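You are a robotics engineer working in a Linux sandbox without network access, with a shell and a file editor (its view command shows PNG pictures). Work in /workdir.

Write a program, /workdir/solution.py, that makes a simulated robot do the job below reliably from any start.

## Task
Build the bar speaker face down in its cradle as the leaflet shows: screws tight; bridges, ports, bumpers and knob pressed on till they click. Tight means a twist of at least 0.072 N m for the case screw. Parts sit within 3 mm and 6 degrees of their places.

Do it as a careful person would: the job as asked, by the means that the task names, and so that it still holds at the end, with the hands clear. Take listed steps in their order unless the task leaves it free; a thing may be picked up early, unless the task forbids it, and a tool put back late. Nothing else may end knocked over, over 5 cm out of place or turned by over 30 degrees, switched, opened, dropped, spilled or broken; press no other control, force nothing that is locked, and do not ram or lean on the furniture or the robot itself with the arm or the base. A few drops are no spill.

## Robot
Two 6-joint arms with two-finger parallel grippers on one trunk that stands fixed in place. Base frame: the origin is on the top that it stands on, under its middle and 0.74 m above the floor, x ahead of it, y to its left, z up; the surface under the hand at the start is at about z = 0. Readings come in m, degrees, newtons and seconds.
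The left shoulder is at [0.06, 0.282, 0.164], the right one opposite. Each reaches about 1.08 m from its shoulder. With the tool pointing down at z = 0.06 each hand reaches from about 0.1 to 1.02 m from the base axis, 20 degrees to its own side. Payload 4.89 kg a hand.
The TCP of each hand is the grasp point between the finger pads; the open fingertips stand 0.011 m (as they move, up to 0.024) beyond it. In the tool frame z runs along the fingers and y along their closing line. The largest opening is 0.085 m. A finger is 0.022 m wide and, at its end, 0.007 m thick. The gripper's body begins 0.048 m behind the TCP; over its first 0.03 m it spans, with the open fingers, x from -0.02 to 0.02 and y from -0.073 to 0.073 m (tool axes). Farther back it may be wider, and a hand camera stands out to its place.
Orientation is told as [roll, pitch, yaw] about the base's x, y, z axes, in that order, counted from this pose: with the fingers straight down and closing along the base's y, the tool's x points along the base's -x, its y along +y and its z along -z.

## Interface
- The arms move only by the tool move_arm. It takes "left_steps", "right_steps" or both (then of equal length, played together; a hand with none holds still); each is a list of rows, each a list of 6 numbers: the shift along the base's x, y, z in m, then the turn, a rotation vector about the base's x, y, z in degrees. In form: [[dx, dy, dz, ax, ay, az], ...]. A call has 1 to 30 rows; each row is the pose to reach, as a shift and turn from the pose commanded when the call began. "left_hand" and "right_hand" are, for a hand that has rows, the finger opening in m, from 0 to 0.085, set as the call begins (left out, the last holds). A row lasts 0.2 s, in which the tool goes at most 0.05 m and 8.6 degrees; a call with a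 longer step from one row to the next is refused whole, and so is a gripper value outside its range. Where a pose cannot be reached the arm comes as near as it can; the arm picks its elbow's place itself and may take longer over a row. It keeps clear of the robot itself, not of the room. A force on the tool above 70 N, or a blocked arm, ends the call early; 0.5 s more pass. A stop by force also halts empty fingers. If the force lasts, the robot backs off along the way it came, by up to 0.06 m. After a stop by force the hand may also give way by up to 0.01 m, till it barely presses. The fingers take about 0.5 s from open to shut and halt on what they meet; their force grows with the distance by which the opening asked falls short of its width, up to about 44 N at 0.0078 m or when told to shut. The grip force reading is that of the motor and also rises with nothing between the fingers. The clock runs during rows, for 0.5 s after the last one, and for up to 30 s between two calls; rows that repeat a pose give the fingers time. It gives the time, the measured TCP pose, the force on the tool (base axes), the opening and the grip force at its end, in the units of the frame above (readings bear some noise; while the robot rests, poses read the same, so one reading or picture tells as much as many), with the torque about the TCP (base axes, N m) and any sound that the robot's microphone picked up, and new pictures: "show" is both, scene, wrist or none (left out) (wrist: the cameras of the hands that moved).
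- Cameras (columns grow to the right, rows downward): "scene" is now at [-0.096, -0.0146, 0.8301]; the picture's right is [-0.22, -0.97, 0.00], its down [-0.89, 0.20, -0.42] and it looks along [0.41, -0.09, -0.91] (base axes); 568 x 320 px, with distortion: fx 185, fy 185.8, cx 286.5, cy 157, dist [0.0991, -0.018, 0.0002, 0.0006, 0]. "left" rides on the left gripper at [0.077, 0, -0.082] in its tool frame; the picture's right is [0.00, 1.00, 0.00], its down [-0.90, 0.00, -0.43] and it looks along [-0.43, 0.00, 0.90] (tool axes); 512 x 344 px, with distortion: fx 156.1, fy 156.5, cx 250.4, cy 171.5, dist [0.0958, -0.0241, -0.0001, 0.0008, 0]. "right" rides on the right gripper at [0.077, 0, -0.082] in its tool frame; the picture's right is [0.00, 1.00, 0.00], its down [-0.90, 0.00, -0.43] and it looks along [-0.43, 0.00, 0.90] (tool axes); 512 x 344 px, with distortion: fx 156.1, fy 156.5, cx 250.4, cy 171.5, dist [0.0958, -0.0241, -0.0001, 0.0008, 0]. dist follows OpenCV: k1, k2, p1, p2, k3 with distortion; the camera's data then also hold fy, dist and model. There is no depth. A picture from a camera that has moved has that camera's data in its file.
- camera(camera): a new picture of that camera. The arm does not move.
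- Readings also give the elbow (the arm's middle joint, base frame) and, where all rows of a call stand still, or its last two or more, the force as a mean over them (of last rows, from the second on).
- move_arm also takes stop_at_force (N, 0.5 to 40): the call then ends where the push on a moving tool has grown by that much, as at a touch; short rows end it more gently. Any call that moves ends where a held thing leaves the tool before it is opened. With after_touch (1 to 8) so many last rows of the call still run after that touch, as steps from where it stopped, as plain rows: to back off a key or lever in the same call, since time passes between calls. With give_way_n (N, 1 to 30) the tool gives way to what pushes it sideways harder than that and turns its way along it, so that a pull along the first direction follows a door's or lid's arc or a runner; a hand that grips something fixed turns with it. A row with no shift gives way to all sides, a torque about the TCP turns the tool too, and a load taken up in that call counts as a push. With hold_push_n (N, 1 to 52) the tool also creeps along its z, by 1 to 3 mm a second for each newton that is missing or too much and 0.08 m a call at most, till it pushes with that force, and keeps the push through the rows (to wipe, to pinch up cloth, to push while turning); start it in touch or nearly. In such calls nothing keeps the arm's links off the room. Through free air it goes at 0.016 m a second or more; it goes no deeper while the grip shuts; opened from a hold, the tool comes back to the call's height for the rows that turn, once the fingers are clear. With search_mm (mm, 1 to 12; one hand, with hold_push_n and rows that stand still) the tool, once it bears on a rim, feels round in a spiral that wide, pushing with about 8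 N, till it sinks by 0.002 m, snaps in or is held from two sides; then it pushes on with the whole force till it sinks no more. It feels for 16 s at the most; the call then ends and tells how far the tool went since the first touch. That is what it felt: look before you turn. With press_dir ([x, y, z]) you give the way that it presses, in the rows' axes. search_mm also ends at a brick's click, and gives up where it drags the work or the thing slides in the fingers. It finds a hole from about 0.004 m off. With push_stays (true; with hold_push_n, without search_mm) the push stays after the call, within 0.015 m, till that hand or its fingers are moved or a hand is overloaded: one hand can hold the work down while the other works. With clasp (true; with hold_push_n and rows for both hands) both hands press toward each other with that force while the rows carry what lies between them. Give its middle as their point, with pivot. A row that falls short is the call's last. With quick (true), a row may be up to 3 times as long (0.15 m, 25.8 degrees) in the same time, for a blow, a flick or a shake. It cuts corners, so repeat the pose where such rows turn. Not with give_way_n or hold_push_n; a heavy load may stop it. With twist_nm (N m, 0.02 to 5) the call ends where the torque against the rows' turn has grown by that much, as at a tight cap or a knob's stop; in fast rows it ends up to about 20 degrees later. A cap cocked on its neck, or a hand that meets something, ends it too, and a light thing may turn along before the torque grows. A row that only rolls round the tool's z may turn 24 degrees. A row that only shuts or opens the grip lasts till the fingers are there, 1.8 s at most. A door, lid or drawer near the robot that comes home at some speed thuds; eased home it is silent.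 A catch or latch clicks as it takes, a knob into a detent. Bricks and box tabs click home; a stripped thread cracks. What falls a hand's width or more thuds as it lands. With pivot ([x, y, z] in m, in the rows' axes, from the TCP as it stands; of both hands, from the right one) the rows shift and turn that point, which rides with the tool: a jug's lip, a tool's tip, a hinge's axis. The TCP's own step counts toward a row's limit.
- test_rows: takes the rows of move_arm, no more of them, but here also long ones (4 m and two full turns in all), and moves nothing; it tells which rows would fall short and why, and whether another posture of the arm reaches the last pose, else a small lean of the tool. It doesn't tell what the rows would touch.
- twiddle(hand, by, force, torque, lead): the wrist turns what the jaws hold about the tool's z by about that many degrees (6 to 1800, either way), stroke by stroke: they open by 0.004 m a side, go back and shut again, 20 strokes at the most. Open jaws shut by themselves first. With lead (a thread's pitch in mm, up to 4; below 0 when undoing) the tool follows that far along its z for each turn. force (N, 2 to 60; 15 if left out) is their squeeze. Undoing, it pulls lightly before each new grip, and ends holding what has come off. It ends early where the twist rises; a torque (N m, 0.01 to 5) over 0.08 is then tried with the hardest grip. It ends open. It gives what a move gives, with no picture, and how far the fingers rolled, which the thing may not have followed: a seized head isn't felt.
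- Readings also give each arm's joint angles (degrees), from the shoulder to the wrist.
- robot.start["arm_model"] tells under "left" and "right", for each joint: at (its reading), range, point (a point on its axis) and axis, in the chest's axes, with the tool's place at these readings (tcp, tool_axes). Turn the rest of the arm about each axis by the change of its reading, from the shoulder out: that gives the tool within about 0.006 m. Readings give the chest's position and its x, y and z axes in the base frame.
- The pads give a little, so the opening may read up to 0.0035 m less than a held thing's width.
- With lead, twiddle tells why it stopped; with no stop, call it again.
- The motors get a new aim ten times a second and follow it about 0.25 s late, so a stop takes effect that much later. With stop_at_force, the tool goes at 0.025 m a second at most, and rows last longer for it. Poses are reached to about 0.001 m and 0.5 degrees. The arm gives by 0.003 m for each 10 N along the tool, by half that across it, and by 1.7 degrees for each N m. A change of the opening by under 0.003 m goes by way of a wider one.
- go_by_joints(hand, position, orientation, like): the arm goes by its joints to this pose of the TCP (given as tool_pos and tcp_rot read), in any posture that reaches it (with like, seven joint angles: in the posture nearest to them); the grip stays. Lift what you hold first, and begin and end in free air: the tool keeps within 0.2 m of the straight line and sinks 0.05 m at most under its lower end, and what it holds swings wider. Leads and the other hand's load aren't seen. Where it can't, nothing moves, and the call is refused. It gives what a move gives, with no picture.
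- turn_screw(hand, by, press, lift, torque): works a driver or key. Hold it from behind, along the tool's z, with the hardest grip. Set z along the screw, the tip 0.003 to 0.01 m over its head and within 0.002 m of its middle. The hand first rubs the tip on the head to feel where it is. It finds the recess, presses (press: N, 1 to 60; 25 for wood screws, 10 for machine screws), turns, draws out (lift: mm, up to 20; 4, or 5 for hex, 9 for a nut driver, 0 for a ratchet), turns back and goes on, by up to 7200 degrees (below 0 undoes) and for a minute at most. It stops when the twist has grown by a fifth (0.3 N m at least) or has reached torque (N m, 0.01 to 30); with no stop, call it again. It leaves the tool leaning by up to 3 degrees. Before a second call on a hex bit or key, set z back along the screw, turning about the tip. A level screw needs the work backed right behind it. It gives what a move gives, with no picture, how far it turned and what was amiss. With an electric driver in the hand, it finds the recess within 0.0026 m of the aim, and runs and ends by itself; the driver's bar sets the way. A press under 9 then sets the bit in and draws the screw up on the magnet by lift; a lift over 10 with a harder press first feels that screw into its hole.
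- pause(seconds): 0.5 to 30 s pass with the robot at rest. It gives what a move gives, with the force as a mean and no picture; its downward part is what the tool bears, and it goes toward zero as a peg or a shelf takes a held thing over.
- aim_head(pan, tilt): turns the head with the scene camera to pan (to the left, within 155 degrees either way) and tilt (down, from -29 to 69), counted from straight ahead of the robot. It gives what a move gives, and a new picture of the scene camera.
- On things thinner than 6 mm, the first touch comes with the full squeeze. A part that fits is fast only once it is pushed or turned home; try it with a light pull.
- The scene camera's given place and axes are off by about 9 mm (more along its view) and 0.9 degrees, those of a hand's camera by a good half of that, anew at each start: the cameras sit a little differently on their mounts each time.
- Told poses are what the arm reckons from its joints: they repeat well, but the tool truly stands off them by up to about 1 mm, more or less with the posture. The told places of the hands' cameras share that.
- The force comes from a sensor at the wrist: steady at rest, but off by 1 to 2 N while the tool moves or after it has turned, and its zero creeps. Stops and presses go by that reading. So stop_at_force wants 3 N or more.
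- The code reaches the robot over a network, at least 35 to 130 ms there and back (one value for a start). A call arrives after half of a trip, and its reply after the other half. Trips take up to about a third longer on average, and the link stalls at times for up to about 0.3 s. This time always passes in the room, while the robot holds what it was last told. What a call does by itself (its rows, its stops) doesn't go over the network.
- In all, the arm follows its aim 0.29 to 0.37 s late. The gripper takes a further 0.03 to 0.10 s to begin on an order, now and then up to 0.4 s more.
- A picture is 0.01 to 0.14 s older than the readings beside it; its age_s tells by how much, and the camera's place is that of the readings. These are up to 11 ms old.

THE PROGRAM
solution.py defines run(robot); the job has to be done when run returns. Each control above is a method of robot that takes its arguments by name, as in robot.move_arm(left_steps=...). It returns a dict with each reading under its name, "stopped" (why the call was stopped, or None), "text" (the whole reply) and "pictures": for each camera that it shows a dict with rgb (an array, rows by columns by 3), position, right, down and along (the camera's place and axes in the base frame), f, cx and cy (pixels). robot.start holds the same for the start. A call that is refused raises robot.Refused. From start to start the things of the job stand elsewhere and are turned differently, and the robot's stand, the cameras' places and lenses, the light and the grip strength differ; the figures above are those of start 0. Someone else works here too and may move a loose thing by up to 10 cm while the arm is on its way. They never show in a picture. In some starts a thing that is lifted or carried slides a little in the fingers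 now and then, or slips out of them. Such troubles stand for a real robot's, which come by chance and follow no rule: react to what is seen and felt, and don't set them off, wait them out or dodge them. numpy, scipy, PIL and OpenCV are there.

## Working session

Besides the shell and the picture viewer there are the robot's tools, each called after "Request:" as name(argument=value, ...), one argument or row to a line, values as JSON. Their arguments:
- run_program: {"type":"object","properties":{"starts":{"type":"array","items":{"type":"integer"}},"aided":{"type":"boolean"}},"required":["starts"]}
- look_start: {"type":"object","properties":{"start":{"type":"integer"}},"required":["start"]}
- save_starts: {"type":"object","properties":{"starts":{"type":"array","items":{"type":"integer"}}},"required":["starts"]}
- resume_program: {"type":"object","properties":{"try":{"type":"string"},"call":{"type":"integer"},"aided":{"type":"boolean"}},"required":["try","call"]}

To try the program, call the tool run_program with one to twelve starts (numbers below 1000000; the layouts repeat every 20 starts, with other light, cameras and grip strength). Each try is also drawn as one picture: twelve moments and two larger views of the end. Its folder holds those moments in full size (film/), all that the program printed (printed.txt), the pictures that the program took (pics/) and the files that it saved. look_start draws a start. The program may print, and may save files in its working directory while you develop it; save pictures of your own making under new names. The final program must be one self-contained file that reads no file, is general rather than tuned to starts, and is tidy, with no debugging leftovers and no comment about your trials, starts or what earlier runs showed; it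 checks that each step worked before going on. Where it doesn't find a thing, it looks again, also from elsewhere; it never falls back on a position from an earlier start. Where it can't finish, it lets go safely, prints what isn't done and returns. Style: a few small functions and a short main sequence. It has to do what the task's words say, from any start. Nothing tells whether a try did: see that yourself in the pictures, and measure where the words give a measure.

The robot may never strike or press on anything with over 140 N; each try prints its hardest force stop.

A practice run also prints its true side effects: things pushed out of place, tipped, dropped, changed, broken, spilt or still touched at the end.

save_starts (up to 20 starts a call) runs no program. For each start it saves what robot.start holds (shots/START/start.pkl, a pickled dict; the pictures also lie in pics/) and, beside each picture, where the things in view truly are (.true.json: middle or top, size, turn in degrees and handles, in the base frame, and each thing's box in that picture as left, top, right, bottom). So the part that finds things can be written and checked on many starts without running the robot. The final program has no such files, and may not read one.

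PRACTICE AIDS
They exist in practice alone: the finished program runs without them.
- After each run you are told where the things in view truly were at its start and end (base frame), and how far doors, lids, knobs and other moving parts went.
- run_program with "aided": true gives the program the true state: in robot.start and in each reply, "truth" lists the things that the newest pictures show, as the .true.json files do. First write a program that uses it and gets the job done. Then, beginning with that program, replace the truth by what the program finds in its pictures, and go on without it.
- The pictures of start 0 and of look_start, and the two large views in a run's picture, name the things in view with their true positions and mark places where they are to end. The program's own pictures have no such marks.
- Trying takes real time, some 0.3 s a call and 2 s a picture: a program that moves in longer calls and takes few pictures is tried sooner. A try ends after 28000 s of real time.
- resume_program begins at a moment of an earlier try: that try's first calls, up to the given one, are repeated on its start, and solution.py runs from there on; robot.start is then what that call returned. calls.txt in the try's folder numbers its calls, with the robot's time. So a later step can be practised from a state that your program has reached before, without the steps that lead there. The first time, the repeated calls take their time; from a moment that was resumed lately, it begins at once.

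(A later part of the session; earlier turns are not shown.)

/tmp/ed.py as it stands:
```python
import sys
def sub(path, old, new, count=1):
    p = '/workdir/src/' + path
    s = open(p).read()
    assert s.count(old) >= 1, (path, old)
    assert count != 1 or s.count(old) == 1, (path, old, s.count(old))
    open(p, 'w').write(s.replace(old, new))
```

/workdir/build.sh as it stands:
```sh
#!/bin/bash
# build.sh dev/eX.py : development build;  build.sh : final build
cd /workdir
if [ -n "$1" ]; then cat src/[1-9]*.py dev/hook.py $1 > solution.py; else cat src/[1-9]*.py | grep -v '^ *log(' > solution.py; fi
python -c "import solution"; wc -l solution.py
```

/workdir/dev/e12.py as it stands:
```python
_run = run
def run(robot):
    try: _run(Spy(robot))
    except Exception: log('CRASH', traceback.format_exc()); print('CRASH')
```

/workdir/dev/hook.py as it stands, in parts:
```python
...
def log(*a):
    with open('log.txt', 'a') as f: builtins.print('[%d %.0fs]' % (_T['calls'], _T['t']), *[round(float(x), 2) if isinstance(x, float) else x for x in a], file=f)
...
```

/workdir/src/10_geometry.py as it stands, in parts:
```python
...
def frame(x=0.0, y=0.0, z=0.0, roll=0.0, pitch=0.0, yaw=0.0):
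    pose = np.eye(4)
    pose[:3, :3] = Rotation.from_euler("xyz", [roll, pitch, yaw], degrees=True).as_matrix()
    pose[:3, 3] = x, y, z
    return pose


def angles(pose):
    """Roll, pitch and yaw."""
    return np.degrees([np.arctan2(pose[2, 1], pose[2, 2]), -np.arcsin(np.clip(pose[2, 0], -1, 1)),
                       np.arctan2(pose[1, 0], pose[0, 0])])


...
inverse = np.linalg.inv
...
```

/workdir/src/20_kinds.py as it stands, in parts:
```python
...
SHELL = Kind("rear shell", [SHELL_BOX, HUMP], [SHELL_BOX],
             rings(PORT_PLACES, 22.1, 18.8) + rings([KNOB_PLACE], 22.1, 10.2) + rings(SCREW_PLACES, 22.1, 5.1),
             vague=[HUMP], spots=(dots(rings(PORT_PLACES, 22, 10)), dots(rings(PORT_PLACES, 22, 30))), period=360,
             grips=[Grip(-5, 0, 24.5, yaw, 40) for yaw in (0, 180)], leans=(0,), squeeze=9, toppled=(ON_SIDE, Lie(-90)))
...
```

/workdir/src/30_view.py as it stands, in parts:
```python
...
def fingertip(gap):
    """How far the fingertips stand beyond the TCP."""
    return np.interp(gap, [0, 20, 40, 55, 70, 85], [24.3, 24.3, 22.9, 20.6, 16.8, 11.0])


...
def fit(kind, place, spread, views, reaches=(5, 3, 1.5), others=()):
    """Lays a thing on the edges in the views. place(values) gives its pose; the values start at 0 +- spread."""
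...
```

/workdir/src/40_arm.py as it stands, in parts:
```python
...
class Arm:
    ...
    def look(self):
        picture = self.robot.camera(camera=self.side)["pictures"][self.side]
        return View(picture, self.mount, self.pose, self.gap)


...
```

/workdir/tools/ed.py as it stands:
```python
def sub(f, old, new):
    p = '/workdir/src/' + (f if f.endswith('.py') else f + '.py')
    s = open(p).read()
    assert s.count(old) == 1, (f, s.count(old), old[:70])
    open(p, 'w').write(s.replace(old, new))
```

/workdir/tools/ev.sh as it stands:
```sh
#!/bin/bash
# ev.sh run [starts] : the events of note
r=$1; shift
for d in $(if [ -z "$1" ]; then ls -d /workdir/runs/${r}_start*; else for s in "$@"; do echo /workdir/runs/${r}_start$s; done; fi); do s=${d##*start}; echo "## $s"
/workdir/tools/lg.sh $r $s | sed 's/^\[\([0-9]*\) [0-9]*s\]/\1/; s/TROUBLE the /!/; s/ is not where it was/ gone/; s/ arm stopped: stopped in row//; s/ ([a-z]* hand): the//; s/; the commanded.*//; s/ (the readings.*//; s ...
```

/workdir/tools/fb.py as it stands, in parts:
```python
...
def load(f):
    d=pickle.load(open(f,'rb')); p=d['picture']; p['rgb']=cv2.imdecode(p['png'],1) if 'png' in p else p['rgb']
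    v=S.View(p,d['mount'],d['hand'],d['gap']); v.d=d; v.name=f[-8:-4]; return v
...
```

```bash
cd /workdir && cat dev/hook.py && cat tools/ev2.sh tools/ls.sh tools/ed.py && ls runs | tail -20 && df -h /workdir | tail -1
```

```text
# ======================= development only =======================
import pickle, builtins, time, traceback, sys
_T = dict(n=0, calls=0, t=0.0, truth=[], tag='')
def log(*a):
    with open('log.txt', 'a') as f: builtins.print('[%d %.0fs]' % (_T['calls'], _T['t']), *[round(float(x), 2) if isinstance(x, float) else x for x in a], file=f)
np.set_printoptions(precision=2, suppress=True, linewidth=200, legacy='1.25')
class Spy:
    def __init__(s, robot):
        s._r = robot; s.start = robot.start; s.Refused = robot.Refused
        s.last = dict(robot.start)
    def __getattr__(s, name):
        f = getattr(s._r, name)
        def call(**kw):
            r = f(**kw)
            _T['calls'] += 1; _T['t'] = r.get('t', _T['t'])
            if name == 'camera' and r.get('truth'): _T['truth'] = r['truth']
            if name == 'camera': _T['pic'] = r['pictures'][kw['camera']]
            side = 'left' if ('left_steps' in kw or kw.get('hand') == 'left' or kw.get('camera') == 'left') else 'right'
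            if name == 'pause': side = _T.get('side', side)
            _T['side'] = side
            o = 'left' if side == 'right' else 'right'
            txt = '|'.join(l for l in r['text'].split('\n') if not l.startswith((o + '_', 'chest', 'head', 't:', side + '_elbow', side + '_joint', side + ' joints', o + ' joints')))
            for a, b in [(side + '_', ''), ('tool_pos: ', ''), ('tcp_rot: ', ''), ('wrist_force: ', 'F'), ('moment: ', 'M'), ('finger_gap: ', 'gap'), ('grasp_force: ', 'G'), (', ', ','), ("the force on the tool changed by as much as was asked; the commanded pose now lies on the row's line,as far along as the tool got", 'TOUCH')]: txt = txt.replace(a, b)
            fr = sys._getframe(1); names = []
            while fr and len(names) < 5: names.append(fr.f_code.co_name); fr = fr.f_back
            names = [n for n in names if n not in ('play', 'follow', 'move', 'wrapped', '_look')][:2]
            with open('calls.log', 'a') as g:
                builtins.print(_T['calls'], '%.1f' % _T['t'], side[0], name.replace('move_arm', ''), '<'.join(names), {k.replace(side + '_', ''): (len(v) if k.endswith('steps') else (round(v, 4) if isinstance(v, float) else v)) for k, v in kw.items() if k != 'camera'} or '', txt, file=g)
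            return r
        return call
_look0 = Arm.look
def _look(self):
    v = _look0(self)
    v.name = 'v%04d' % _T['calls']
    d = dict(_T['pic']); d['png'] = cv2.imencode('.png', d.pop('rgb'))[1]
    pickle.dump(dict(picture=d, mount=self.mount, hand=v.hand, gap=v.gap, side=self.side, truth=_T['truth'], tag=_T['tag'] or sys._getframe(1).f_code.co_name), open(v.name + '.pkl', 'wb'))
    return v
Arm.look = _look
_KINDS = {k.name: k for k in [CRADLE, LEAFLET, SCREW] + HALVES + SMALL_PARTS}
_insist = insist
def insist(worker, step, seat, *a):
    b = worker.bench; pk = lambda ts: [(t.kind.name, t.pose) for t in ts if t.sure]
    pickle.dump(dict(built=pk(b.built), loose=pk(b.loose), tall=pk(b.tall), wall=b.wall, homes={k.name: p for k, p in b.homes.items()}, on_mat=np.packbits(b.on_mat), bare=np.packbits(b.bare), arm=worker.arm.side,
        arms=[(x.mount, x.offset) for x in worker.arms], step=[i for i, s in enumerate(_STEPS) if s is seat][0], fn=step.__name__), open('state_%d.pk' % _T['calls'], 'wb'))
    return _insist(worker, step, seat, *a)
_STEPS = list(STEPS)
def restore(worker, path):
    d = pickle.load(open(path, 'rb')); b = worker.bench; up = lambda ts: [Thing(_KINDS[n], p) for n, p in ts]
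    b.built, b.loose, b.tall, b.wall = up(d['built']), up(d['loose']), up(d['tall']), d['wall']
    b.on_mat, b.bare = (np.unpackbits(d[k])[:b.bare.size].reshape(b.bare.shape) > 0 for k in ('on_mat', 'bare'))
    for x, (m, o) in zip(worker.arms, d['arms']): x.mount, x.offset = m, o
    b.homes = {_KINDS[n]: p for n, p in d.get("homes", {}).items()}
    worker.arm = [x for x in worker.arms if x.side == d['arm']][0]
    _T['calls'] = int(path.split('_')[-1][:-3])
    return d
_identify = Bench.identify
def identify(b, kind, place, views):
    pk = lambda ts: [(t.kind.name, t.pose) for t in ts if t.sure]
    pickle.dump(dict(known=pk(b.known), kind=kind.name, place=place, views=[v.name for v in views]), open('ident_%d.pk' % _T['calls'], 'wb'))
    near = [t for t in _T['truth'] if 'centre' in t and np.linalg.norm(np.array(t['centre']) * 1000 - place) < 30]
    if near: log('TRUE', [(t['name'], (np.array(t['centre']) * 1000).round(), t['tilt']) for t in near])
    return _identify(b, kind, place, views)
Bench.identify = identify
#!/bin/bash
# compact events for the drop tests
/workdir/tools/ev.sh "$@" | sed -E 's/[0-9]+ press \{[^|]*\| //g; s/[0-9]+ survey for [^|]*\| /s/g; s/ \| [0-9]+ LOST [a-z ]*\[[^]]*\] \[([0-9-]*)[0-9.]* ([0-9-]*)[^|]*/ \1,\2 /g; s/!*TROUBLE INJECTED/DROP/g; s/[0-9]+ set aside [^|]*/aside /g; s/[0-9]+ NOTE //g; s/[0-9]+ p\[[^|]*\| /p/g; s/[0-9]+ twist [^|]*\| //g; s/, /,/g' | grep -v '^<[a-z]*> \(aside 0 | \)*$' | cut -c1-${W:-330}
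#!/bin/bash
# ls.sh run start from to [hide pattern] : one line per step
/workdir/tools/lg.sh $1 $2 ${3:-0} ${4:-99999} "${5:-zzzz}" | sed 's/^\[\([0-9]*\) [0-9]*s\]/\1/; s/head pan.*//; s/; the commanded.*//; s/===== /=/' | awk '/ =/{printf "\n"} {printf "%s | ", $0}'; echo
def sub(f, old, new):
    p = '/workdir/src/' + (f if f.endswith('.py') else f + '.py')
    s = open(p).read()
    assert s.count(old) == 1, (f, s.count(old), old[:70])
    open(p, 'w').write(s.replace(old, new))
035_start151
036_start151
037_start141
037_start142
038_start166
038_start169
038_start171
038_start172
038_start174
038_start176
038_start177
038_start179
039_start171
040_start180
040_start181
040_start182
040_start183
040_start185
040_start186
040_start191
/dev/vda        252G  8.6G   73G  11% /
```

```bash
cd /workdir && rm -rf /tmp/src_ctx_start && cp -r src /tmp/src_ctx_start && cd tools && cat > p.py <<'E'
from ed import sub
sub('70_handling', '''    log("in hand", in_hand(worker.load, arm.look()))
    return final


def in_hand(load, view):
    pads = frame(z=5 - fingertip(load.width))
    found = fit(load.kind, lambda v: view.hand @ pads @ frame(v[0], v[1], v[2], 0, v[3], v[4]) @ inverse(pads) @ load.pose, [2, 1, 2, 4, 1], [view])
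    return found.values.round(1), round(found.support, 2)
''', '''    return final
''')
sub('80_build', '''    view = worker.arm.look()
    log("at seat", in_hand(worker.load, view), worker.arm.gap, angles(view.hand)[2].round())
    if host.kind is SHELL:
''', '''    log("at seat", worker.arm.gap, angles(worker.arm.pose)[2].round())
    if host.kind is SHELL:
        view = worker.arm.look()
''')
E
python p.py && cd .. && ./build.sh dev/e12.py && cat tools/ev.sh tools/lg.sh
```

```text
1904 solution.py
#!/bin/bash
# ev.sh run [starts] : the events of note
r=$1; shift
for d in $(if [ -z "$1" ]; then ls -d /workdir/runs/${r}_start*; else for s in "$@"; do echo /workdir/runs/${r}_start$s; done; fi); do s=${d##*start}; echo "## $s"
/workdir/tools/lg.sh $r $s | sed 's/^\[\([0-9]*\) [0-9]*s\]/\1/; s/TROUBLE the /!/; s/ is not where it was/ gone/; s/ arm stopped: stopped in row//; s/ ([a-z]* hand): the//; s/; the commanded.*//; s/ (the readings.*//; s/ on the tool passed its limit at//; s/held thing left the tool/slip/' | awk '/=====/{k=$4; next} /!|TROUBLE|LOST|MISSED|MET|press|peck|survey|set aside|CRASH|Error|twist|NOTE/{ if (k!=l) printf "\n<%s> ", k; l=k; printf "%s | ", $0}' | sed '/^$/d; s/peck [0-9.]* [0-9.]* /p/g'; echo; done
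#!/bin/bash
# lg.sh run start [from_call to_call] [grep -v pattern]
awk -v a=${3:-0} -v b=${4:-99999} '{n=substr($1,2)+0; if(n>=a&&n<=b)print}' /workdir/runs/$1_start$2/log.txt | grep -v "calibrated\|^\[.*\] \[(\|${5:-zzzz}" | sed 's/array//g; s/  */ /g; s/\[ /[/g; s/ \]/]/g; s/ ,/,/g; s/, / /g; s/(\[/[/g; s/\])/]/g' | cut -c1-220
```

Request:
run_program(
  starts=[200,201,202,203,204,205,206,207,208,210,211,213],
  aided=true,
)

```text
start 200: the program ran to its end; ended at 1493 s after 849 calls; force stops 0; side effects: none; picture: runs/041_start200/film.png
truly, at the start (base frame, m): front housing middle [0.426, -0.1, 0.022], turned -91.0 degrees; steel mesh disc middle [0.181, -0.08, 0.003], turned -77.0 degrees; bar driver middle [0.211, 0.206, 0.012], turned 142.0 degrees; steel mesh disc middle [0.036, 0.235, 0.003], turned 91.0 degrees; bar driver middle [0.12, 0.016, 0.012], turned 86.0 degrees; blue cell pack middle [0.461, 0.122, 0.01], turned -80.0 degrees; sound board middle [0.351, 0.448, 0.024], turned -8.0 degrees; rear shell middle [0.424, -0.383, 0.019], turned 0.0 degrees; driver bridge middle [0.288, 0.344, 0.004], turned 59.0 degrees; driver bridge middle [0.584, 0.211, 0.004], turned -16.0 degrees; bass port middle [0.161, 0.093, 0.011], turned 3.0 degrees; rubber bumper middle [0.505, 0.244, 0.006], turned 114.0 degrees; bass port middle [0.31, 0.165, 0.011], turned 58.0 degrees; rubber bumper middle [0.381, 0.138, 0.006], turned 153.0 degrees; ribbed knob middle [0.404, 0.338, 0.008], turned 106.0 degrees; leaflet middle [0.623, -0.089, 0.133], turned -88.0 degrees
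truly, at the end (base frame, m): front housing middle [0.29, -0.08, 0.034], turned -90.0 degrees; sound board middle [0.29, -0.118, 0.045], turned -90.0 degrees; rear shell middle [0.29, -0.08, 0.055], turned -90.0 degrees; case screw middle [0.255, -0.24, 0.052], turned 40.0 degrees; case screw middle [0.326, 0.08, 0.052], turned -138.0 degrees; bass port middle [0.316, -0.002, 0.055], turned 56.0 degrees; rubber bumper middle [0.29, -0.202, 0.064], turned 76.0 degrees; bass port middle [0.315, -0.158, 0.055], turned 81.0 degrees; rubber bumper middle [0.291, 0.042, 0.064], turned 114.0 degrees; ribbed knob middle [0.278, -0.128, 0.067], turned 51.0 degrees; medium coil middle [0.28, -0.975, 0.011], turned -90.0 degrees
A screw is down and withstands 0.10 N m.
A screw is down and withstands 0.18 N m.
A screw is down and withstands 0.13 N m.
A screw is down and withstands 0.12 N m.
The speaker is built.

start 201: the program ran to its end; ended at 1551 s after 922 calls; force stops 0; side effects: none; picture: runs/041_start201/film.png
truly, at the start (base frame, m): front housing middle [0.447, -0.067, 0.022], turned -90.0 degrees; steel mesh disc middle [0.148, 0.169, 0.003], turned 139.0 degrees; bar driver middle [0.346, 0.443, 0.012], turned -96.0 degrees; steel mesh disc middle [0.132, 0.285, 0.003], turned -19.0 degrees; bar driver middle [0.657, 0.248, 0.012], turned 95.0 degrees; blue cell pack middle [0.298, 0.197, 0.01], turned 84.0 degrees; sound board middle [0.368, 0.212, 0.024], turned -11.0 degrees; rear shell middle [0.37, -0.37, 0.019], turned 0.0 degrees; driver bridge middle [0.473, 0.177, 0.004], turned 129.0 degrees; driver bridge middle [0.217, 0.196, 0.004], turned -85.0 degrees; case screw middle [0.318, -0.483, 0.01], turned -7.0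 degrees; bass port middle [0.232, 0.324, 0.011], turned 102.0 degrees; rubber bumper middle [0.384, 0.311, 0.006], turned 11.0 degrees; bass port middle [0.136, 0.031, 0.011], turned -107.0 degrees; rubber bumper middle [0.334, 0.338, 0.006], turned 109.0 degrees; ribbed knob middle [0.536, 0.263, 0.008], turned -14.0 degrees
truly, at the end (base frame, m): front housing middle [0.29, -0.079, 0.034], turned -90.0 degrees; sound board middle [0.29, -0.118, 0.045], turned -90.0 degrees; rear shell middle [0.29, -0.08, 0.055], turned -90.0 degrees; case screw middle [0.326, 0.081, 0.052], turned -6.0 degrees; case screw middle [0.254, -0.24, 0.052], turned -88.0 degrees; bass port middle [0.315, -0.158, 0.055], turned 28.0 degrees; rubber bumper middle [0.29, 0.042, 0.064], turned -46.0 degrees; bass port middle [0.315, -0.002, 0.055], turned 16.0 degrees; rubber bumper middle [0.29, -0.202, 0.064], turned 59.0 degrees; ribbed knob middle [0.278, -0.128, 0.067], turned -50.0 degrees; medium coil middle [0.28, -0.975, 0.011], turned -90.0 degrees
A screw is down and withstands 0.11 N m.
A screw is down and withstands 0.18 N m.
A screw is down and withstands 0.18 N m.
A screw is down and withstands 0.18 N m.
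The speaker is built.

start 202: the program ran to its end; ended at 1529 s after 1133 calls; force stops 0; side effects: none; picture: runs/041_start202/film.png
truly, at the start (base frame, m): front housing middle [0.383, -0.15, 0.022], turned -97.0 degrees; steel mesh disc middle [0.106, 0.064, 0.003], turned -83.0 degrees; bar driver middle [0.086, -0.122, 0.012], turned 67.0 degrees; bar driver middle [0.239, 0.211, 0.012], turned -90.0 degrees; blue cell pack middle [0.342, 0.149, 0.01], turned -95.0 degrees; sound board middle [0.34, 0.259, 0.024], turned 174.0 degrees; rear shell middle [0.382, -0.446, 0.019], turned 180.0 degrees; driver bridge middle [0.629, 0.149, 0.004], turned -132.0 degrees; driver bridge middle [0.477, 0.161, 0.004], turned 110.0 degrees; bass port middle [0.183, 0.392, 0.011], turned -98.0 degrees; rubber bumper middle [0.255, 0.307, 0.006], turned 166.0 degrees; bass port middle [0.07, 0.2, 0.011], turned 37.0 degrees; rubber bumper middle [0.28, 0.118, 0.006], turned -142.0 degrees; ribbed knob middle [0.245, 0.38, 0.008], turned 32.0 degrees; leaflet middle [0.57, -0.141, 0.133], turned -93.0 degrees; cross screwdriver middle [0.343, -0.552, 0.015], turned 13.0 degrees
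truly, at the end (base frame, m): front housing middle [0.24, -0.13, 0.034], turned -90.0 degrees; bar driver middle [0.241, -0.018, 0.033], turned 105.0 degrees; rear shell middle [0.24, -0.131, 0.055], turned -91.0 degrees; bass port middle [0.183, 0.392, 0.011], turned -98.0 degrees; rubber bumper middle [0.255, 0.307, 0.006], turned 166.0 degrees; bass port middle [0.07, 0.2, 0.011], turned 37.0 degrees; rubber bumper middle [0.28, 0.118, 0.006], turned -142.0 degrees; ribbed knob middle [0.245, 0.38, 0.008], turned 32.0 degrees; medium coil middle [0.23, -1.025, 0.011], turned -90.0 degrees; large coil middle [0.23, -1.1, 0.014], turned -90.0 degrees
A screw is down and withstands 0.13 N m.
A screw is down and withstands 0.18 N m.
A screw is down and withstands 0.18 N m.
Stopped because the screw is out of reach. Not done: screw, bumper, bumper, port, port, knob.

start 203: the program ran to its end; ended at 1458 s after 858 calls; force stops 0; side effects: none; picture: runs/041_start203/film.png
truly, at the start (base frame, m): front housing middle [0.434, -0.021, 0.022], turned 94.0 degrees; steel mesh disc middle [0.214, 0.387, 0.003], turned 63.0 degrees; bar driver middle [0.379, 0.346, 0.012], turned -157.0 degrees; steel mesh disc middle [0.02, 0.19, 0.003], turned -81.0 degrees; bar driver middle [0.158, 0.125, 0.012], turned 143.0 degrees; blue cell pack middle [0.584, 0.315, 0.01], turned 87.0 degrees; sound board middle [0.411, 0.229, 0.024], turned -152.0 degrees; rear shell middle [0.403, -0.258, 0.019], turned 0.0 degrees; driver bridge middle [0.454, 0.458, 0.004], turned 46.0 degrees; driver bridge middle [0.56, 0.435, 0.004], turned 89.0 degrees; rubber bumper middle [0.318, 0.57, 0.006], turned -71.0 degrees; bass port middle [0.273, 0.261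, 0.011], turned -180.0 degrees; ribbed knob middle [0.195, 0.204, 0.008], turned 77.0 degrees; leaflet middle [0.629, 0.02, 0.133], turned -90.0 degrees; cross screwdriver middle [0.461, -0.379, 0.015], turned -25.0 degrees
truly, at the end (base frame, m): front housing middle [0.291, 0.019, 0.034], turned -90.0 degrees; sound board middle [0.292, -0.018, 0.045], turned -90.0 degrees; rear shell middle [0.292, 0.019, 0.055], turned -90.0 degrees; case screw middle [0.326, -0.141, 0.052], turned 31.0 degrees; case screw middle [0.326, 0.179, 0.052], turned 47.0 degrees; case screw middle [0.256, 0.179, 0.052], turned -111.0 degrees; case screw middle [0.256, -0.141, 0.052], turned 144.0 degrees; bass port middle [0.317, -0.059, 0.055], turned 157.0 degrees; rubber bumper middle [0.292, -0.103, 0.064], turned -170.0 degrees; bass port middle [0.317, 0.097, 0.055], turned -179.0 degrees; rubber bumper middle [0.292, 0.141, 0.064], turned -156.0 degrees; ribbed knob middle [0.28, -0.028, 0.067], turned 93.0 degrees; medium coil middle [0.28, -0.875, 0.011], turned -90.0 degrees; large coil middle [0.28, -0.95, 0.014], turned -90.0 degrees
A screw is down and withstands 0.12 N m.
A screw is down and withstands 0.13 N m.
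A screw is down and withstands 0.15 N m.
A screw is down and withstands 0.18 N m.
The speaker is built.

start 204: the program ran to its end; ended at 1505 s after 833 calls; force stops 0; side effects: none; picture: runs/041_start204/film.png
truly, at the start (base frame, m): front housing middle [0.422, 0.013, 0.022], turned -90.0 degrees; steel mesh disc middle [0.157, 0.232, 0.003], turned 58.0 degrees; bar driver middle [0.15, 0.062, 0.012], turned -22.0 degrees; steel mesh disc middle [0.223, 0.581, 0.003], turned 87.0 degrees; bar driver middle [0.553, 0.564, 0.012], turned 63.0 degrees; blue cell pack middle [0.468, 0.424, 0.01], turned -81.0 degrees; sound board middle [0.282, 0.316, 0.024], turned -114.0 degrees; rear shell middle [0.46, -0.244, 0.019], turned -177.0 degrees; driver bridge middle [0.497, 0.321, 0.004], turned 19.0 degrees; driver bridge middle [0.38, 0.513, 0.004], turned 129.0 degrees; case screw middle [0.231, -0.151, 0.01], turned -74.0 degrees; case screw middle [0.252, -0.235, 0.01], turned -77.0 degrees; bass port middle [0.13, 0.305, 0.011], turned 48.0 degrees; rubber bumper middle [0.378, 0.289, 0.006], turned 64.0 degrees; bass port middle [0.291, 0.531, 0.011], turned -99.0 degrees; rubber bumper middle [0.41, 0.333, 0.006], turned -171.0 degrees
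truly, at the end (base frame, m): front housing middle [0.291, 0.07, 0.034], turned -90.0 degrees; sound board middle [0.291, 0.032, 0.045], turned -89.0 degrees; rear shell middle [0.291, 0.07, 0.055], turned -90.0 degrees; case screw middle [0.256, -0.09, 0.052], turned -19.0 degrees; case screw middle [0.326, 0.23, 0.052], turned 32.0 degrees; bass port middle [0.316, 0.148, 0.055], turned -152.0 degrees; rubber bumper middle [0.291, -0.052, 0.064], turned 17.0 degrees; bass port middle [0.316, -0.008, 0.055], turned 162.0 degrees; rubber bumper middle [0.291, 0.192, 0.064], turned -172.0 degrees; ribbed knob middle [0.279, 0.022, 0.067], turned -80.0 degrees; large coil middle [0.28, -0.9, 0.014], turned -90.0 degrees; medium coil middle [0.28, -0.825, 0.011], turned -90.0 degrees
A screw is down and withstands 0.10 N m.
A screw is down and withstands 0.18 N m.
A screw is down and withstands 0.18 N m.
A screw is down and withstands 0.18 N m.
The speaker is built.

start 205: the program ran to its end; ended at 606 s after 394 calls; force stops 0; side effects: none; picture: runs/041_start205/film.png
truly, at the start (base frame, m): front housing middle [0.439, -0.038, 0.022], turned -90.0 degrees; steel mesh disc middle [0.132, 0.24, 0.003], turned -69.0 degrees; bar driver middle [0.575, 0.345, 0.012], turned 106.0 degrees; steel mesh disc middle [0.235, 0.242, 0.003], turned 115.0 degrees; bar driver middle [0.386, 0.339, 0.012], turned -46.0 degrees; blue cell pack middle [0.096, 0.044, 0.01], turned 1.0 degrees; sound board middle [0.556, 0.481, 0.024], turned 80.0 degrees; rear shell middle [0.472, -0.305, 0.019], turned 0.0 degrees; driver bridge middle [0.393, 0.229, 0.004], turned 156.0 degrees; driver bridge middle [0.515, 0.263, 0.004], turned -90.0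 degrees; case screw middle [0.508, -0.237, 0.01], turned -115.0 degrees; bass port middle [0.31, 0.428, 0.011], turned -130.0 degrees; rubber bumper middle [0.22, 0.36, 0.006], turned -104.0 degrees; bass port middle [0.235, 0.415, 0.011], turned 45.0 degrees; rubber bumper middle [0.484, 0.413, 0.006], turned 154.0 degrees; ribbed knob middle [0.468, 0.333, 0.008], turned 39.0 degrees
truly, at the end (base frame, m): front housing middle [0.29, -0.03, 0.034], turned -90.0 degrees; steel mesh disc middle [0.291, -0.142, 0.018], turned -45.0 degrees; bar driver middle [0.291, -0.142, 0.033], turned 16.0 degrees; steel mesh disc middle [0.29, 0.081, 0.018], turned 146.0 degrees; bar driver middle [0.29, 0.081, 0.033], turned -148.0 degrees; blue cell pack middle [0.096, 0.044, 0.01], turned 1.0 degrees; sound board middle [0.291, -0.069, 0.045], turned -90.0 degrees; rear shell middle [0.472, -0.305, 0.019], turned 0.0 degrees; driver bridge middle [0.29, 0.082, 0.05], turned 90.0 degrees; driver bridge middle [0.291, -0.142, 0.05], turned -90.0 degrees; case screw middle [0.13, -0.201, 0.01], turned -104.0 degrees; case screw middle [0.16, -0.223, 0.01], turned 33.0 degrees; case screw middle [0.098, -0.302, 0.01], turned 15.0 degrees; bass port middle [0.31, 0.428, 0.011], turned -130.0 degrees; rubber bumper middle [0.22, 0.36, 0.006], turned -104.0 degrees; bass port middle [0.235, 0.415, 0.011], turned 45.0 degrees
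Stopped because the cell pack is out of reach. Not done: cell pack, rear shell, screw, screw, screw, screw, bumper, bumper, port, port, knob.

start 206: the program ran to its end; ended at 1483 s after 820 calls; force stops 0; side effects: none; picture: runs/041_start206/film.png
truly, at the start (base frame, m): front housing middle [0.416, -0.144, 0.022], turned -89.0 degrees; steel mesh disc middle [0.072, -0.101, 0.003], turned 101.0 degrees; bar driver middle [0.415, 0.197, 0.012], turned -11.0 degrees; steel mesh disc middle [0.544, 0.13, 0.003], turned -77.0 degrees; bar driver middle [0.211, 0.128, 0.012], turned -8.0 degrees; blue cell pack middle [0.518, 0.334, 0.01], turned 103.0 degrees; sound board middle [0.416, 0.377, 0.024], turned -28.0 degrees; rear shell middle [0.343, -0.433, 0.019], turned -5.0 degrees; driver bridge middle [0.111, 0.031, 0.004], turned 55.0 degrees; driver bridge middle [0.585, 0.213, 0.004], turned -162.0 degrees; bass port middle [0.297, 0.148, 0.011], turned 127.0 degrees; rubber bumper middle [0.331, 0.07, 0.006], turned 90.0 degrees; bass port middle [0.102, 0.243, 0.011], turned -86.0 degrees; rubber bumper middle [0.379, 0.299, 0.006], turned -77.0 degrees; ribbed knob middle [0.382, 0.082, 0.008], turned 1.0 degrees; leaflet middle [0.58, -0.133, 0.133], turned -91.0 degrees
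truly, at the end (base frame, m): front housing middle [0.241, -0.131, 0.034], turned -90.0 degrees; sound board middle [0.241, -0.169, 0.045], turned -90.0 degrees; rear shell middle [0.241, -0.131, 0.055], turned -90.0 degrees; case screw middle [0.206, -0.291, 0.052], turned -56.0 degrees; bass port middle [0.266, -0.209, 0.055], turned 68.0 degrees; rubber bumper middle [0.242, -0.009, 0.064], turned 53.0 degrees; bass port middle [0.266, -0.053, 0.055], turned -159.0 degrees; rubber bumper middle [0.241, -0.253, 0.064], turned -123.0 degrees; ribbed knob middle [0.229, -0.179, 0.067], turned -1.0 degrees; medium coil middle [0.23, -1.025, 0.011], turned -90.0 degrees; large coil middle [0.23, -1.1, 0.014], turned -90.0 degrees
A screw is down and withstands 0.13 N m.
A screw is down and withstands 0.18 N m.
A screw is down and withstands 0.11 N m.
A screw is down and withstands 0.18 N m.
The speaker is built.

start 207: the program ran to its end; ended at 1443 s after 784 calls; force stops 0; side effects: none; picture: runs/041_start207/film.png
truly, at the start (base frame, m): front housing middle [0.45, 0.078, 0.022], turned -84.0 degrees; steel mesh disc middle [0.317, 0.401, 0.003], turned 162.0 degrees; bar driver middle [0.097, 0.162, 0.012], turned 17.0 degrees; steel mesh disc middle [0.295, 0.505, 0.003], turned -60.0 degrees; bar driver middle [0.219, 0.399, 0.012], turned -35.0 degrees; blue cell pack middle [0.459, 0.618, 0.01], turned 33.0 degrees; sound board middle [0.506, 0.528, 0.024], turned -113.0 degrees; rear shell middle [0.37, -0.17, 0.019], turned 0.0 degrees; driver bridge middle [0.455, 0.323, 0.004], turned -160.0 degrees; driver bridge middle [0.208, 0.654, 0.004], turned 139.0 degrees; case screw middle [0.174, -0.111, 0.01], turned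 -1.0 degrees; case screw middle [0.168, -0.347, 0.01], turned -67.0 degrees; case screw middle [0.307, -0.262, 0.01], turned 174.0 degrees; case screw middle [0.342, -0.4, 0.01], turned 168.0 degrees; bass port middle [0.556, 0.387, 0.011], turned 27.0 degrees; rubber bumper middle [0.413, 0.396, 0.006], turned 42.0 degrees
truly, at the end (base frame, m): front housing middle [0.291, 0.121, 0.034], turned -90.0 degrees; sound board middle [0.291, 0.083, 0.045], turned -90.0 degrees; rear shell middle [0.291, 0.121, 0.055], turned -90.0 degrees; case screw middle [0.325, 0.281, 0.052], turned -25.0 degrees; case screw middle [0.256, -0.039, 0.052], turned -172.0 degrees; bass port middle [0.316, 0.199, 0.055], turned 68.0 degrees; rubber bumper middle [0.291, 0.243, 0.064], turned 22.0 degrees; bass port middle [0.317, 0.043, 0.055], turned 166.0 degrees; rubber bumper middle [0.292, -0.001, 0.064], turned -82.0 degrees; ribbed knob middle [0.279, 0.073, 0.067], turned 164.0 degrees; large coil middle [0.28, -0.85, 0.014], turned -90.0 degrees; medium coil middle [0.28, -0.775, 0.011], turned -90.0 degrees
A screw is down and withstands 0.14 N m.
A screw is down and withstands 0.12 N m.
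A screw is down and withstands 0.18 N m.
A screw is down and withstands 0.10 N m.
The speaker is built.

start 208: the program ran to its end; ended at 1516 s after 861 calls; force stops 0; side effects: none; picture: runs/041_start208/film.png
truly, at the start (base frame, m): front housing middle [0.44, 0.126, 0.022], turned -90.0 degrees; steel mesh disc middle [0.173, 0.335, 0.003], turned 92.0 degrees; bar driver middle [0.173, 0.495, 0.012], turned 45.0 degrees; steel mesh disc middle [0.175, 0.073, 0.003], turned -64.0 degrees; bar driver middle [0.276, 0.407, 0.012], turned -89.0 degrees; blue cell pack middle [0.191, 0.616, 0.01], turned 19.0 degrees; sound board middle [0.441, 0.531, 0.024], turned 0.0 degrees; rear shell middle [0.37, -0.192, 0.019], turned 1.0 degrees; driver bridge middle [0.517, 0.384, 0.004], turned 20.0 degrees; driver bridge middle [0.535, 0.586, 0.004], turned 141.0 degrees; case screw middle [0.329, -0.369, 0.01], turned -86.0 degrees; bass port middle [0.252, 0.521, 0.011], turned 119.0 degrees; rubber bumper middle [0.288, 0.584, 0.006], turned 166.0 degrees; bass port middle [0.507, 0.478, 0.011], turned -160.0 degrees; rubber bumper middle [0.322, 0.662, 0.006], turned -87.0 degrees; ribbed knob middle [0.619, 0.411, 0.008], turned 80.0 degrees
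truly, at the end (base frame, m): front housing middle [0.291, 0.119, 0.034], turned -90.0 degrees; sound board middle [0.291, 0.082, 0.045], turned -90.0 degrees; rear shell middle [0.291, 0.119, 0.055], turned -90.0 degrees; case screw middle [0.326, 0.28, 0.052], turned -132.0 degrees; case screw middle [0.256, -0.041, 0.052], turned -54.0 degrees; bass port middle [0.317, 0.041, 0.055], turned 76.0 degrees; rubber bumper middle [0.292, -0.003, 0.064], turned 62.0 degrees; bass port middle [0.316, 0.197, 0.055], turned 176.0 degrees; rubber bumper middle [0.291, 0.241, 0.064], turned -156.0 degrees; ribbed knob middle [0.279, 0.072, 0.067], turned 30.0 degrees; large coil middle [0.28, -0.85, 0.014], turned -90.0 degrees; medium coil middle [0.28, -0.775, 0.011], turned -90.0 degrees
A screw is down and withstands 0.13 N m.
A screw is down and withstands 0.13 N m.
A screw is down and withstands 0.12 N m.
A screw is down and withstands 0.12 N m.
The speaker is built.

start 210: the program ran to its end; ended at 1573 s after 888 calls; force stops 0; side effects: none; picture: runs/041_start210/film.png
truly, at the start (base frame, m): front housing middle [0.418, 0.013, 0.022], turned -92.0 degrees; steel mesh disc middle [0.211, 0.286, 0.003], turned -96.0 degrees; bar driver middle [0.571, 0.361, 0.012], turned -122.0 degrees; steel mesh disc middle [0.226, 0.528, 0.003], turned -68.0 degrees; bar driver middle [0.131, 0.078, 0.012], turned 51.0 degrees; blue cell pack middle [0.443, 0.227, 0.01], turned -9.0 degrees; sound board middle [0.526, 0.513, 0.024], turned -113.0 degrees; rear shell middle [0.413, -0.285, 0.019], turned 3.0 degrees; driver bridge middle [0.471, 0.351, 0.004], turned -87.0 degrees; driver bridge middle [0.425, 0.318, 0.004], turned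 -96.0 degrees; case screw middle [0.34, -0.203, 0.01], turned 141.0 degrees; rubber bumper middle [0.06, 0.314, 0.006], turned -147.0 degrees; bass port middle [0.338, 0.255, 0.011], turned 85.0 degrees; rubber bumper middle [0.279, 0.308, 0.006], turned -150.0 degrees; ribbed knob middle [0.367, 0.352, 0.008], turned 36.0 degrees; leaflet middle [0.617, 0.026, 0.133], turned -90.0 degrees
truly, at the end (base frame, m): front housing middle [0.29, 0.02, 0.034], turned -90.0 degrees; sound board middle [0.291, -0.018, 0.045], turned -90.0 degrees; rear shell middle [0.291, 0.02, 0.055], turned -90.0 degrees; case screw middle [0.324, 0.181, 0.052], turned 67.0 degrees; case screw middle [0.256, -0.14, 0.052], turned 14.0 degrees; bass port middle [0.315, 0.098, 0.055], turned -113.0 degrees; rubber bumper middle [0.292, -0.102, 0.064], turned -13.0 degrees; bass port middle [0.316, -0.058, 0.055], turned 85.0 degrees; rubber bumper middle [0.29, 0.142, 0.064], turned -163.0 degrees; ribbed knob middle [0.279, -0.028, 0.067], turned -19.0 degrees; medium coil middle [0.28, -0.875, 0.011], turned -90.0 degrees; large coil middle [0.28, -0.95, 0.014], turned -90.0 degrees
A screw is down and withstands 0.15 N m.
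A screw is down and withstands 0.18 N m.
A screw is down and withstands 0.18 N m.
A screw is down and withstands 0.14 N m.
The speaker is built.

start 211: the program ran to its end; ended at 2871 s after 1723 calls; force stops 0; side effects: none; picture: runs/041_start211/film.png
truly, at the start (base frame, m): front housing middle [0.448, 0.007, 0.022], turned -91.0 degrees; steel mesh disc middle [0.519, 0.447, 0.003], turned 163.0 degrees; bar driver middle [0.109, 0.189, 0.012], turned 22.0 degrees; steel mesh disc middle [0.46, 0.28, 0.003], turned 101.0 degrees; bar driver middle [0.248, 0.416, 0.012], turned -89.0 degrees; blue cell pack middle [0.34, 0.389, 0.01], turned 73.0 degrees; sound board middle [0.371, 0.294, 0.024], turned 66.0 degrees; rear shell middle [0.318, -0.284, 0.019], turned 1.0 degrees; driver bridge middle [0.109, 0.311, 0.004], turned -151.0 degrees; driver bridge middle [0.552, 0.294, 0.004], turned 116.0 degrees; case screw middle [0.414, -0.192, 0.01], turned -134.0 degrees; case screw middle [0.296, -0.174, 0.014], turned 106.0 degrees; case screw middle [0.253, -0.2, 0.01], turned 12.0 degrees; bass port middle [0.212, 0.263, 0.011], turned -116.0 degrees; rubber bumper middle [0.277, 0.268, 0.006], turned -78.0 degrees; bass port middle [0.439, 0.42, 0.011], turned -86.0 degrees
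truly, at the end (base frame, m): front housing middle [0.29, 0.019, 0.034], turned -90.0 degrees; sound board middle [0.29, -0.019, 0.045], turned -90.0 degrees; rear shell middle [0.291, 0.019, 0.055], turned -90.0 degrees; case screw middle [0.255, 0.179, 0.052], turned 118.0 degrees; case screw middle [0.326, -0.141, 0.052], turned 139.0 degrees; case screw middle [0.306, -0.174, 0.009], turned -122.0 degrees; case screw middle [0.256, -0.141, 0.052], turned 27.0 degrees; bass port middle [0.212, 0.263, 0.011], turned -116.0 degrees; bass port middle [0.439, 0.42, 0.011], turned -86.0 degrees; rubber bumper middle [0.252, 0.563, 0.006], turned -4.0 degrees; medium coil middle [0.28, -0.875, 0.011], turned -90.0 degrees; large coil middle [0.28, -0.95, 0.014], turned -90.0 degrees
A screw is down and withstands 0.15 N m.
A screw is down and withstands 0.15 N m.
A screw is down and withstands 0.11 N m.
Stopped because the screw is not where it was. Not done: screw, bumper, bumper, port, port, knob.

start 213: the program ran to its end; ended at 1783 s after 983 calls; force stops 0; side effects: none; picture: runs/041_start213/film.png
truly, at the start (base frame, m): front housing middle [0.44, -0.03, 0.022], turned -90.0 degrees; steel mesh disc middle [0.378, 0.229, 0.003], turned 87.0 degrees; bar driver middle [0.273, 0.226, 0.012], turned -125.0 degrees; bar driver middle [0.128, 0.276, 0.012], turned -100.0 degrees; blue cell pack middle [0.41, 0.446, 0.01], turned -28.0 degrees; sound board middle [0.387, 0.343, 0.024], turned 158.0 degrees; rear shell middle [0.439, -0.326, 0.019], turned 4.0 degrees; driver bridge middle [0.456, 0.247, 0.004], turned -97.0 degrees; driver bridge middle [0.635, 0.357, 0.004], turned -155.0 degrees; case screw middle [0.39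, -0.247, 0.01], turned 47.0 degrees; bass port middle [0.065, 0.087, 0.011], turned -43.0 degrees; rubber bumper middle [0.576, 0.229, 0.006], turned -107.0 degrees; bass port middle [0.253, 0.371, 0.011], turned 173.0 degrees; rubber bumper middle [0.543, 0.297, 0.006], turned 124.0 degrees; ribbed knob middle [0.65, 0.245, 0.008], turned 180.0 degrees; leaflet middle [0.629, -0.03, 0.133], turned -90.0 degrees
truly, at the end (base frame, m): front housing middle [0.289, -0.031, 0.034], turned -90.0 degrees; sound board middle [0.29, -0.069, 0.045], turned -90.0 degrees; rear shell middle [0.29, -0.031, 0.055], turned -90.0 degrees; case screw middle [0.325, 0.129, 0.052], turned -18.0 degrees; case screw middle [0.254, -0.191, 0.052], turned 65.0 degrees; bass port middle [0.314, -0.109, 0.055], turned 52.0 degrees; rubber bumper middle [0.289, -0.153, 0.064], turned -25.0 degrees; bass port middle [0.315, 0.047, 0.055], turned 147.0 degrees; rubber bumper middle [0.29, 0.091, 0.064], turned 72.0 degrees; ribbed knob middle [0.278, -0.079, 0.067], turned -150.0 degrees; medium coil middle [0.28, -0.925, 0.011], turned -90.0 degrees; large coil middle [0.28, -1.0, 0.014], turned -90.0 degrees
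A screw is down and withstands 0.15 N m.
A screw is down and withstands 0.18 N m.
A screw is down and withstands 0.15 N m.
A screw is down and withstands 0.11 N m.
The speaker is built.
```

```bash
cd /workdir && W=500 tools/ev2.sh 041; cat tools/t21.py; cat tools/d.py
```

```text
## 200
<front> 120 !left 9 slip 289,-75 | 
<mesh> ss
<driver> 262 !left 7 slip 236,150 | 
## 201
<mesh> ss
<rear> 365 !rear shell gone | 
<screw> psspppppp
## 202
<mesh> aside | ss220 !left 3 slip 96,268 | aside | 
<driver> 334 MISSED | 362 !driver gone | aside | 
<bridge> aside | 
<screw> psss883 MISSED | 914 !screw gone | 950 !screw is out of reach | 986 !screw is out of reach | 1022 !screw is out of reach | 1058 !screw is out of reach | 1094 !screw is out of reach | 1130 !screw is out of reach | 
## 203
<mesh> aside | ssaside | 
<driver> 260 MISSED | 282 !driver gone | 
<screw> pppp
<port> aside | 
## 204
<mesh> 158 !mesh disc gone | aside | s
<screw> pp
<port> aside | aside | 
## 205
<front> 123 !front housing did not go in | aside | 
<mesh> s
<bridge> 297 !bridge gone | 
<cell> ss391 !cell pack is out of reach | 391 !cell pack is out of reach | 391 !cell pack is out of reach | 391 !cell pack is out of reach | 391 !cell pack is out of reach | 391 !cell pack is out of reach | 391 !cell pack is out of reach | 
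## 206
<mesh> aside | 
<bridge> aside | 
<sound> 322 !sound board gone | 
## 207
<mesh> aside | 
<driver> aside | 
<screw> pppp
<bumper> aside | 
## 208
<mesh> aside | 
<driver> aside | aside | 
<bridge> aside | 
<cell> aside | 
<port> aside | 
<knob> aside | 
## 210
<mesh> aside | 
<screw> pppppppppppppppppppp545 !screw did not go in | aside | 
<bumper> sssaside | 
## 211
<driver> 263 !driver gone | aside | 
<bridge> saside | 
<screw> 449 MISSED | 476 !screw gone | 545 !screw gone | 557 MET SOMETHING 22.4 0.7 | 558 MISSED | 583 !screw gone | 591 MET SOMETHING 23.1 0.1 | 592 MISSED | 653 !screw gone | ssss1059 MET SOMETHING 22.4 0.1 | 1060 MISSED | 1133 !screw gone | sss1219 MET SOMETHING 22.4 0.1 | 1220 MISSED | 1247 !screw gone | 1291 MET SOMETHING 22.8 0.2 | 1292 MISSED | 1341 !screw gone | sss1454 MET SOMETHING 22.4 0.1 | 1455 MISSED | 1528 !screw gone | sss1618 MET SOMETHING 22.4 0.0 | 1619 MISSED | 1644 !screw go
## 213
<front> ss152 pressed 15 5.2 | 159 !front housing does not sit in its place 290,-24 | 
<mesh> s241 !left 3 slip 234,480 | aside | 
<bumper> aside | 795 pressed 15 -1.4 | 796 pressed 30 -1.6 | 797 pressed 48 -1.8 | 804 !bumper does not sit in its place 289,-153 | 
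<port> 862 MISSED | 886 !port gone | 
<knob> saside | 
"""t21.py run_start call : identification and the best holds at an identify call"""
from idn import *
def state(run, call):
    class R: start = {}
    w = Worker(R); b = w.bench
    f = max((f for f in glob.glob('/workdir/runs/%s/state_*.pk' % run) if int(f.split('_')[-1][:-3]) <= max(call, 160)), key=lambda f: int(f.split('_')[-1][:-3]))
    d = pickle.load(open(f, 'rb')); up = lambda ts: [Thing(K[n], p) for n, p in ts]
    b.built, b.loose, b.tall, b.wall = up(d['built']), up(d['loose']), up(d['tall']), d['wall']
    b.on_mat, b.bare = (np.unpackbits(d[k])[:b.bare.size].reshape(b.bare.shape) > 0 for k in ('on_mat', 'bare'))
    w.arm = w.arms[0]; return w
if __name__ == '__main__':
  for arg in sys.argv[1:]:
    run, call = arg.split(':')
    for name, kind, place, vs, known, t in idents(run, ':%s[a-z]' % call):
        w = state(run, int(call)); b = w.bench; s = best(kind, place, vs, known)[0][0]; th = Thing(kind, s.pose)
        b.loose = [th] + known[1 + len(b.built):]
        print(name, kind.name, '%.2f' % s.score, th.middle.round(1), 'tilt %.0f' % tilt(s.pose), t and (t['centre'], t['tilt']))
        t0 = time.time()
        for h in itertools.islice(best_first(w, th, holds_for(w, th, [])), 2 * (s.score > 0)):
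            p = th.pose @ h.reach
            print('   ', h.arm.side, '%.0f' % h.cost, angles(p).round(), 'open %.0f' % h.opening, 'clear %.1f' % distance(hand_solids(h.opening), apply(inverse(p), b.obstacles(th.pose))).min(), '%.0fs' % (time.time() - t0))
"""offline helpers: load the library from src and saved views"""
import sys, glob, pickle, os, re, time
import numpy as np, cv2
np.set_printoptions(precision=2, suppress=True, linewidth=200)
def lib(pattern='[1-9]*'):
    for f in sorted(glob.glob('/workdir/src/%s.py' % pattern)):
        exec(compile(open(f).read(), f, 'exec'), globals())
log = lambda *a: None
lib()
def load(f, mount=None):
    d = pickle.load(open(f, 'rb')); p = dict(d['picture']); p['rgb'] = cv2.imdecode(p.pop('png'), 1)
    m = d['mount'] if mount is None else mount
    v = View(p, m if abs(m[0, 3]) > 30 else CAMERA @ m, d['hand'], d['gap'])
    v.side, v.truth, v.tag, v.name, v.file = d['side'], d['truth'], d['tag'], os.path.basename(f)[:-4], f
    return v
def views(run, tag='', side=None):
    vs = [load(f) for f in sorted(glob.glob('/workdir/runs/%s/v*.pkl' % run))]
    return [v for v in vs if re.search(tag, v.tag) and side in (None, v.side)]
def mont(ims, cols, out, names=None, scale=1, gam=1):
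    ims = [np.clip(i, 0, 255).astype(np.uint8) for i in ims]
    ims = [np.dstack([i]*3) if i.ndim == 2 else i for i in ims]
    if scale != 1: ims = [cv2.resize(i, None, fx=scale, fy=scale, interpolation=cv2.INTER_CUBIC if scale > 1 else cv2.INTER_AREA) for i in ims]
    H = max(i.shape[0] for i in ims); W = max(i.shape[1] for i in ims)
    ims = [np.pad((255*(i/255.)**gam).astype(np.uint8), ((0, H-i.shape[0]), (0, W-i.shape[1]), (0, 0))) for i in ims]
    if names is not None:
        for i, n in zip(ims, names): cv2.putText(i, str(n), (3, 12), 0, 0.4, (255, 255, 0), 1)
    while len(ims) % cols: ims.append(np.zeros_like(ims[0]))
    cv2.imwrite('/workdir/v/' + out + '.png', np.vstack([np.hstack(ims[i:i+cols]) for i in range(0, len(ims), cols)])[..., ::-1])
S8 = [0, 1, 2, 3, 4, 5, 6, 7, 9, 12, 14, 19]
def draw(v, items, scale=2, crop=None, others=(), gam=0.8):
    """items: (shape, pose)"""
    im = cv2.resize((255*(np.clip(v.rgb, 0, 255)/255)**gam).astype(np.uint8), None, fx=scale, fy=scale, interpolation=cv2.INTER_CUBIC)
    for shape, pose in items:
        p, o = seen_edges(shape, pose, v, others)
        for u in (v.project(apply(pose, p)) + 0.5) * scale - 0.5:
            cv2.circle(im, tuple((u*16).round().astype(int)), 12, (255, 0, 0), -1, cv2.LINE_AA, 4)
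    if crop is not None:
        c, r = crop; u = ((v.project(np.array(c, float))) * scale).round().astype(int); r = int(r * scale)
        u = np.clip(u, 0, [im.shape[1], im.shape[0]])
        im = np.pad(im, ((r, r), (r, r), (0, 0)))[u[1]:u[1]+2*r, u[0]:u[0]+2*r]
    return np.ascontiguousarray(im[::-1, ::-1])
S10 = [0, 1, 22, 3, 4, 5, 6, 7, 8, 9]
def cviews(s, tag='', side=None):
    cal = pickle.load(open('/workdir/dev/cal10.pkl', 'rb'))
    return [load(v.file, cal[s, v.side][0]) for v in views('010_start%d' % s, tag, side)]
def oldview(name, run='004_start0'):
    p = pickle.load(open('/workdir/runs/%s/%s.pkl' % (run, name), 'rb'))
    cal = pickle.load(open('/workdir/dev/cal10.pkl', 'rb'))
    v = View(p, cal[0, p['cam']][0], np.eye(4), 85)
    ref = views('010_start0', 'first', p['cam'])[0]
    v.hand = v.told @ inverse(ref.told) @ ref.hand; v.name = name
    return v
def truths(s): return pickle.load(open('/workdir/runs/010_start%d/things.pk' % s, 'rb'))

def mock(run):
    """a Worker with the bench of that run's first survey"""
    class R: start = {}
    w = Worker(R); vs = views(run); n = int(re.search(r'\[(\d+) \d+s\] =====', open('/workdir/runs/%s/log.txt' % run).read()).group(1))
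    vs = [v for v in vs if int(v.name[1:]) <= n]
    mounts = {v.side: inverse(v.hand) @ v.pose for v in vs}
    for v in vs: v.pose = v.hand @ mounts[v.side]
    c = fit_level(CRADLE, find_cradle(vs[:1]), vs[:10], (12, 8, 5, 3, 1.5)).pose
    w.bench.built = [Thing(CRADLE, turned(c, 180 * (c[0, 1] < 0)))]
    vs = [v for v in vs if v.eye[2] > 240]
    w.bench.find_bounds(vs); w.bench.take_in(vs); w.arm = w.arms[1]; w.views = vs
    return w
```

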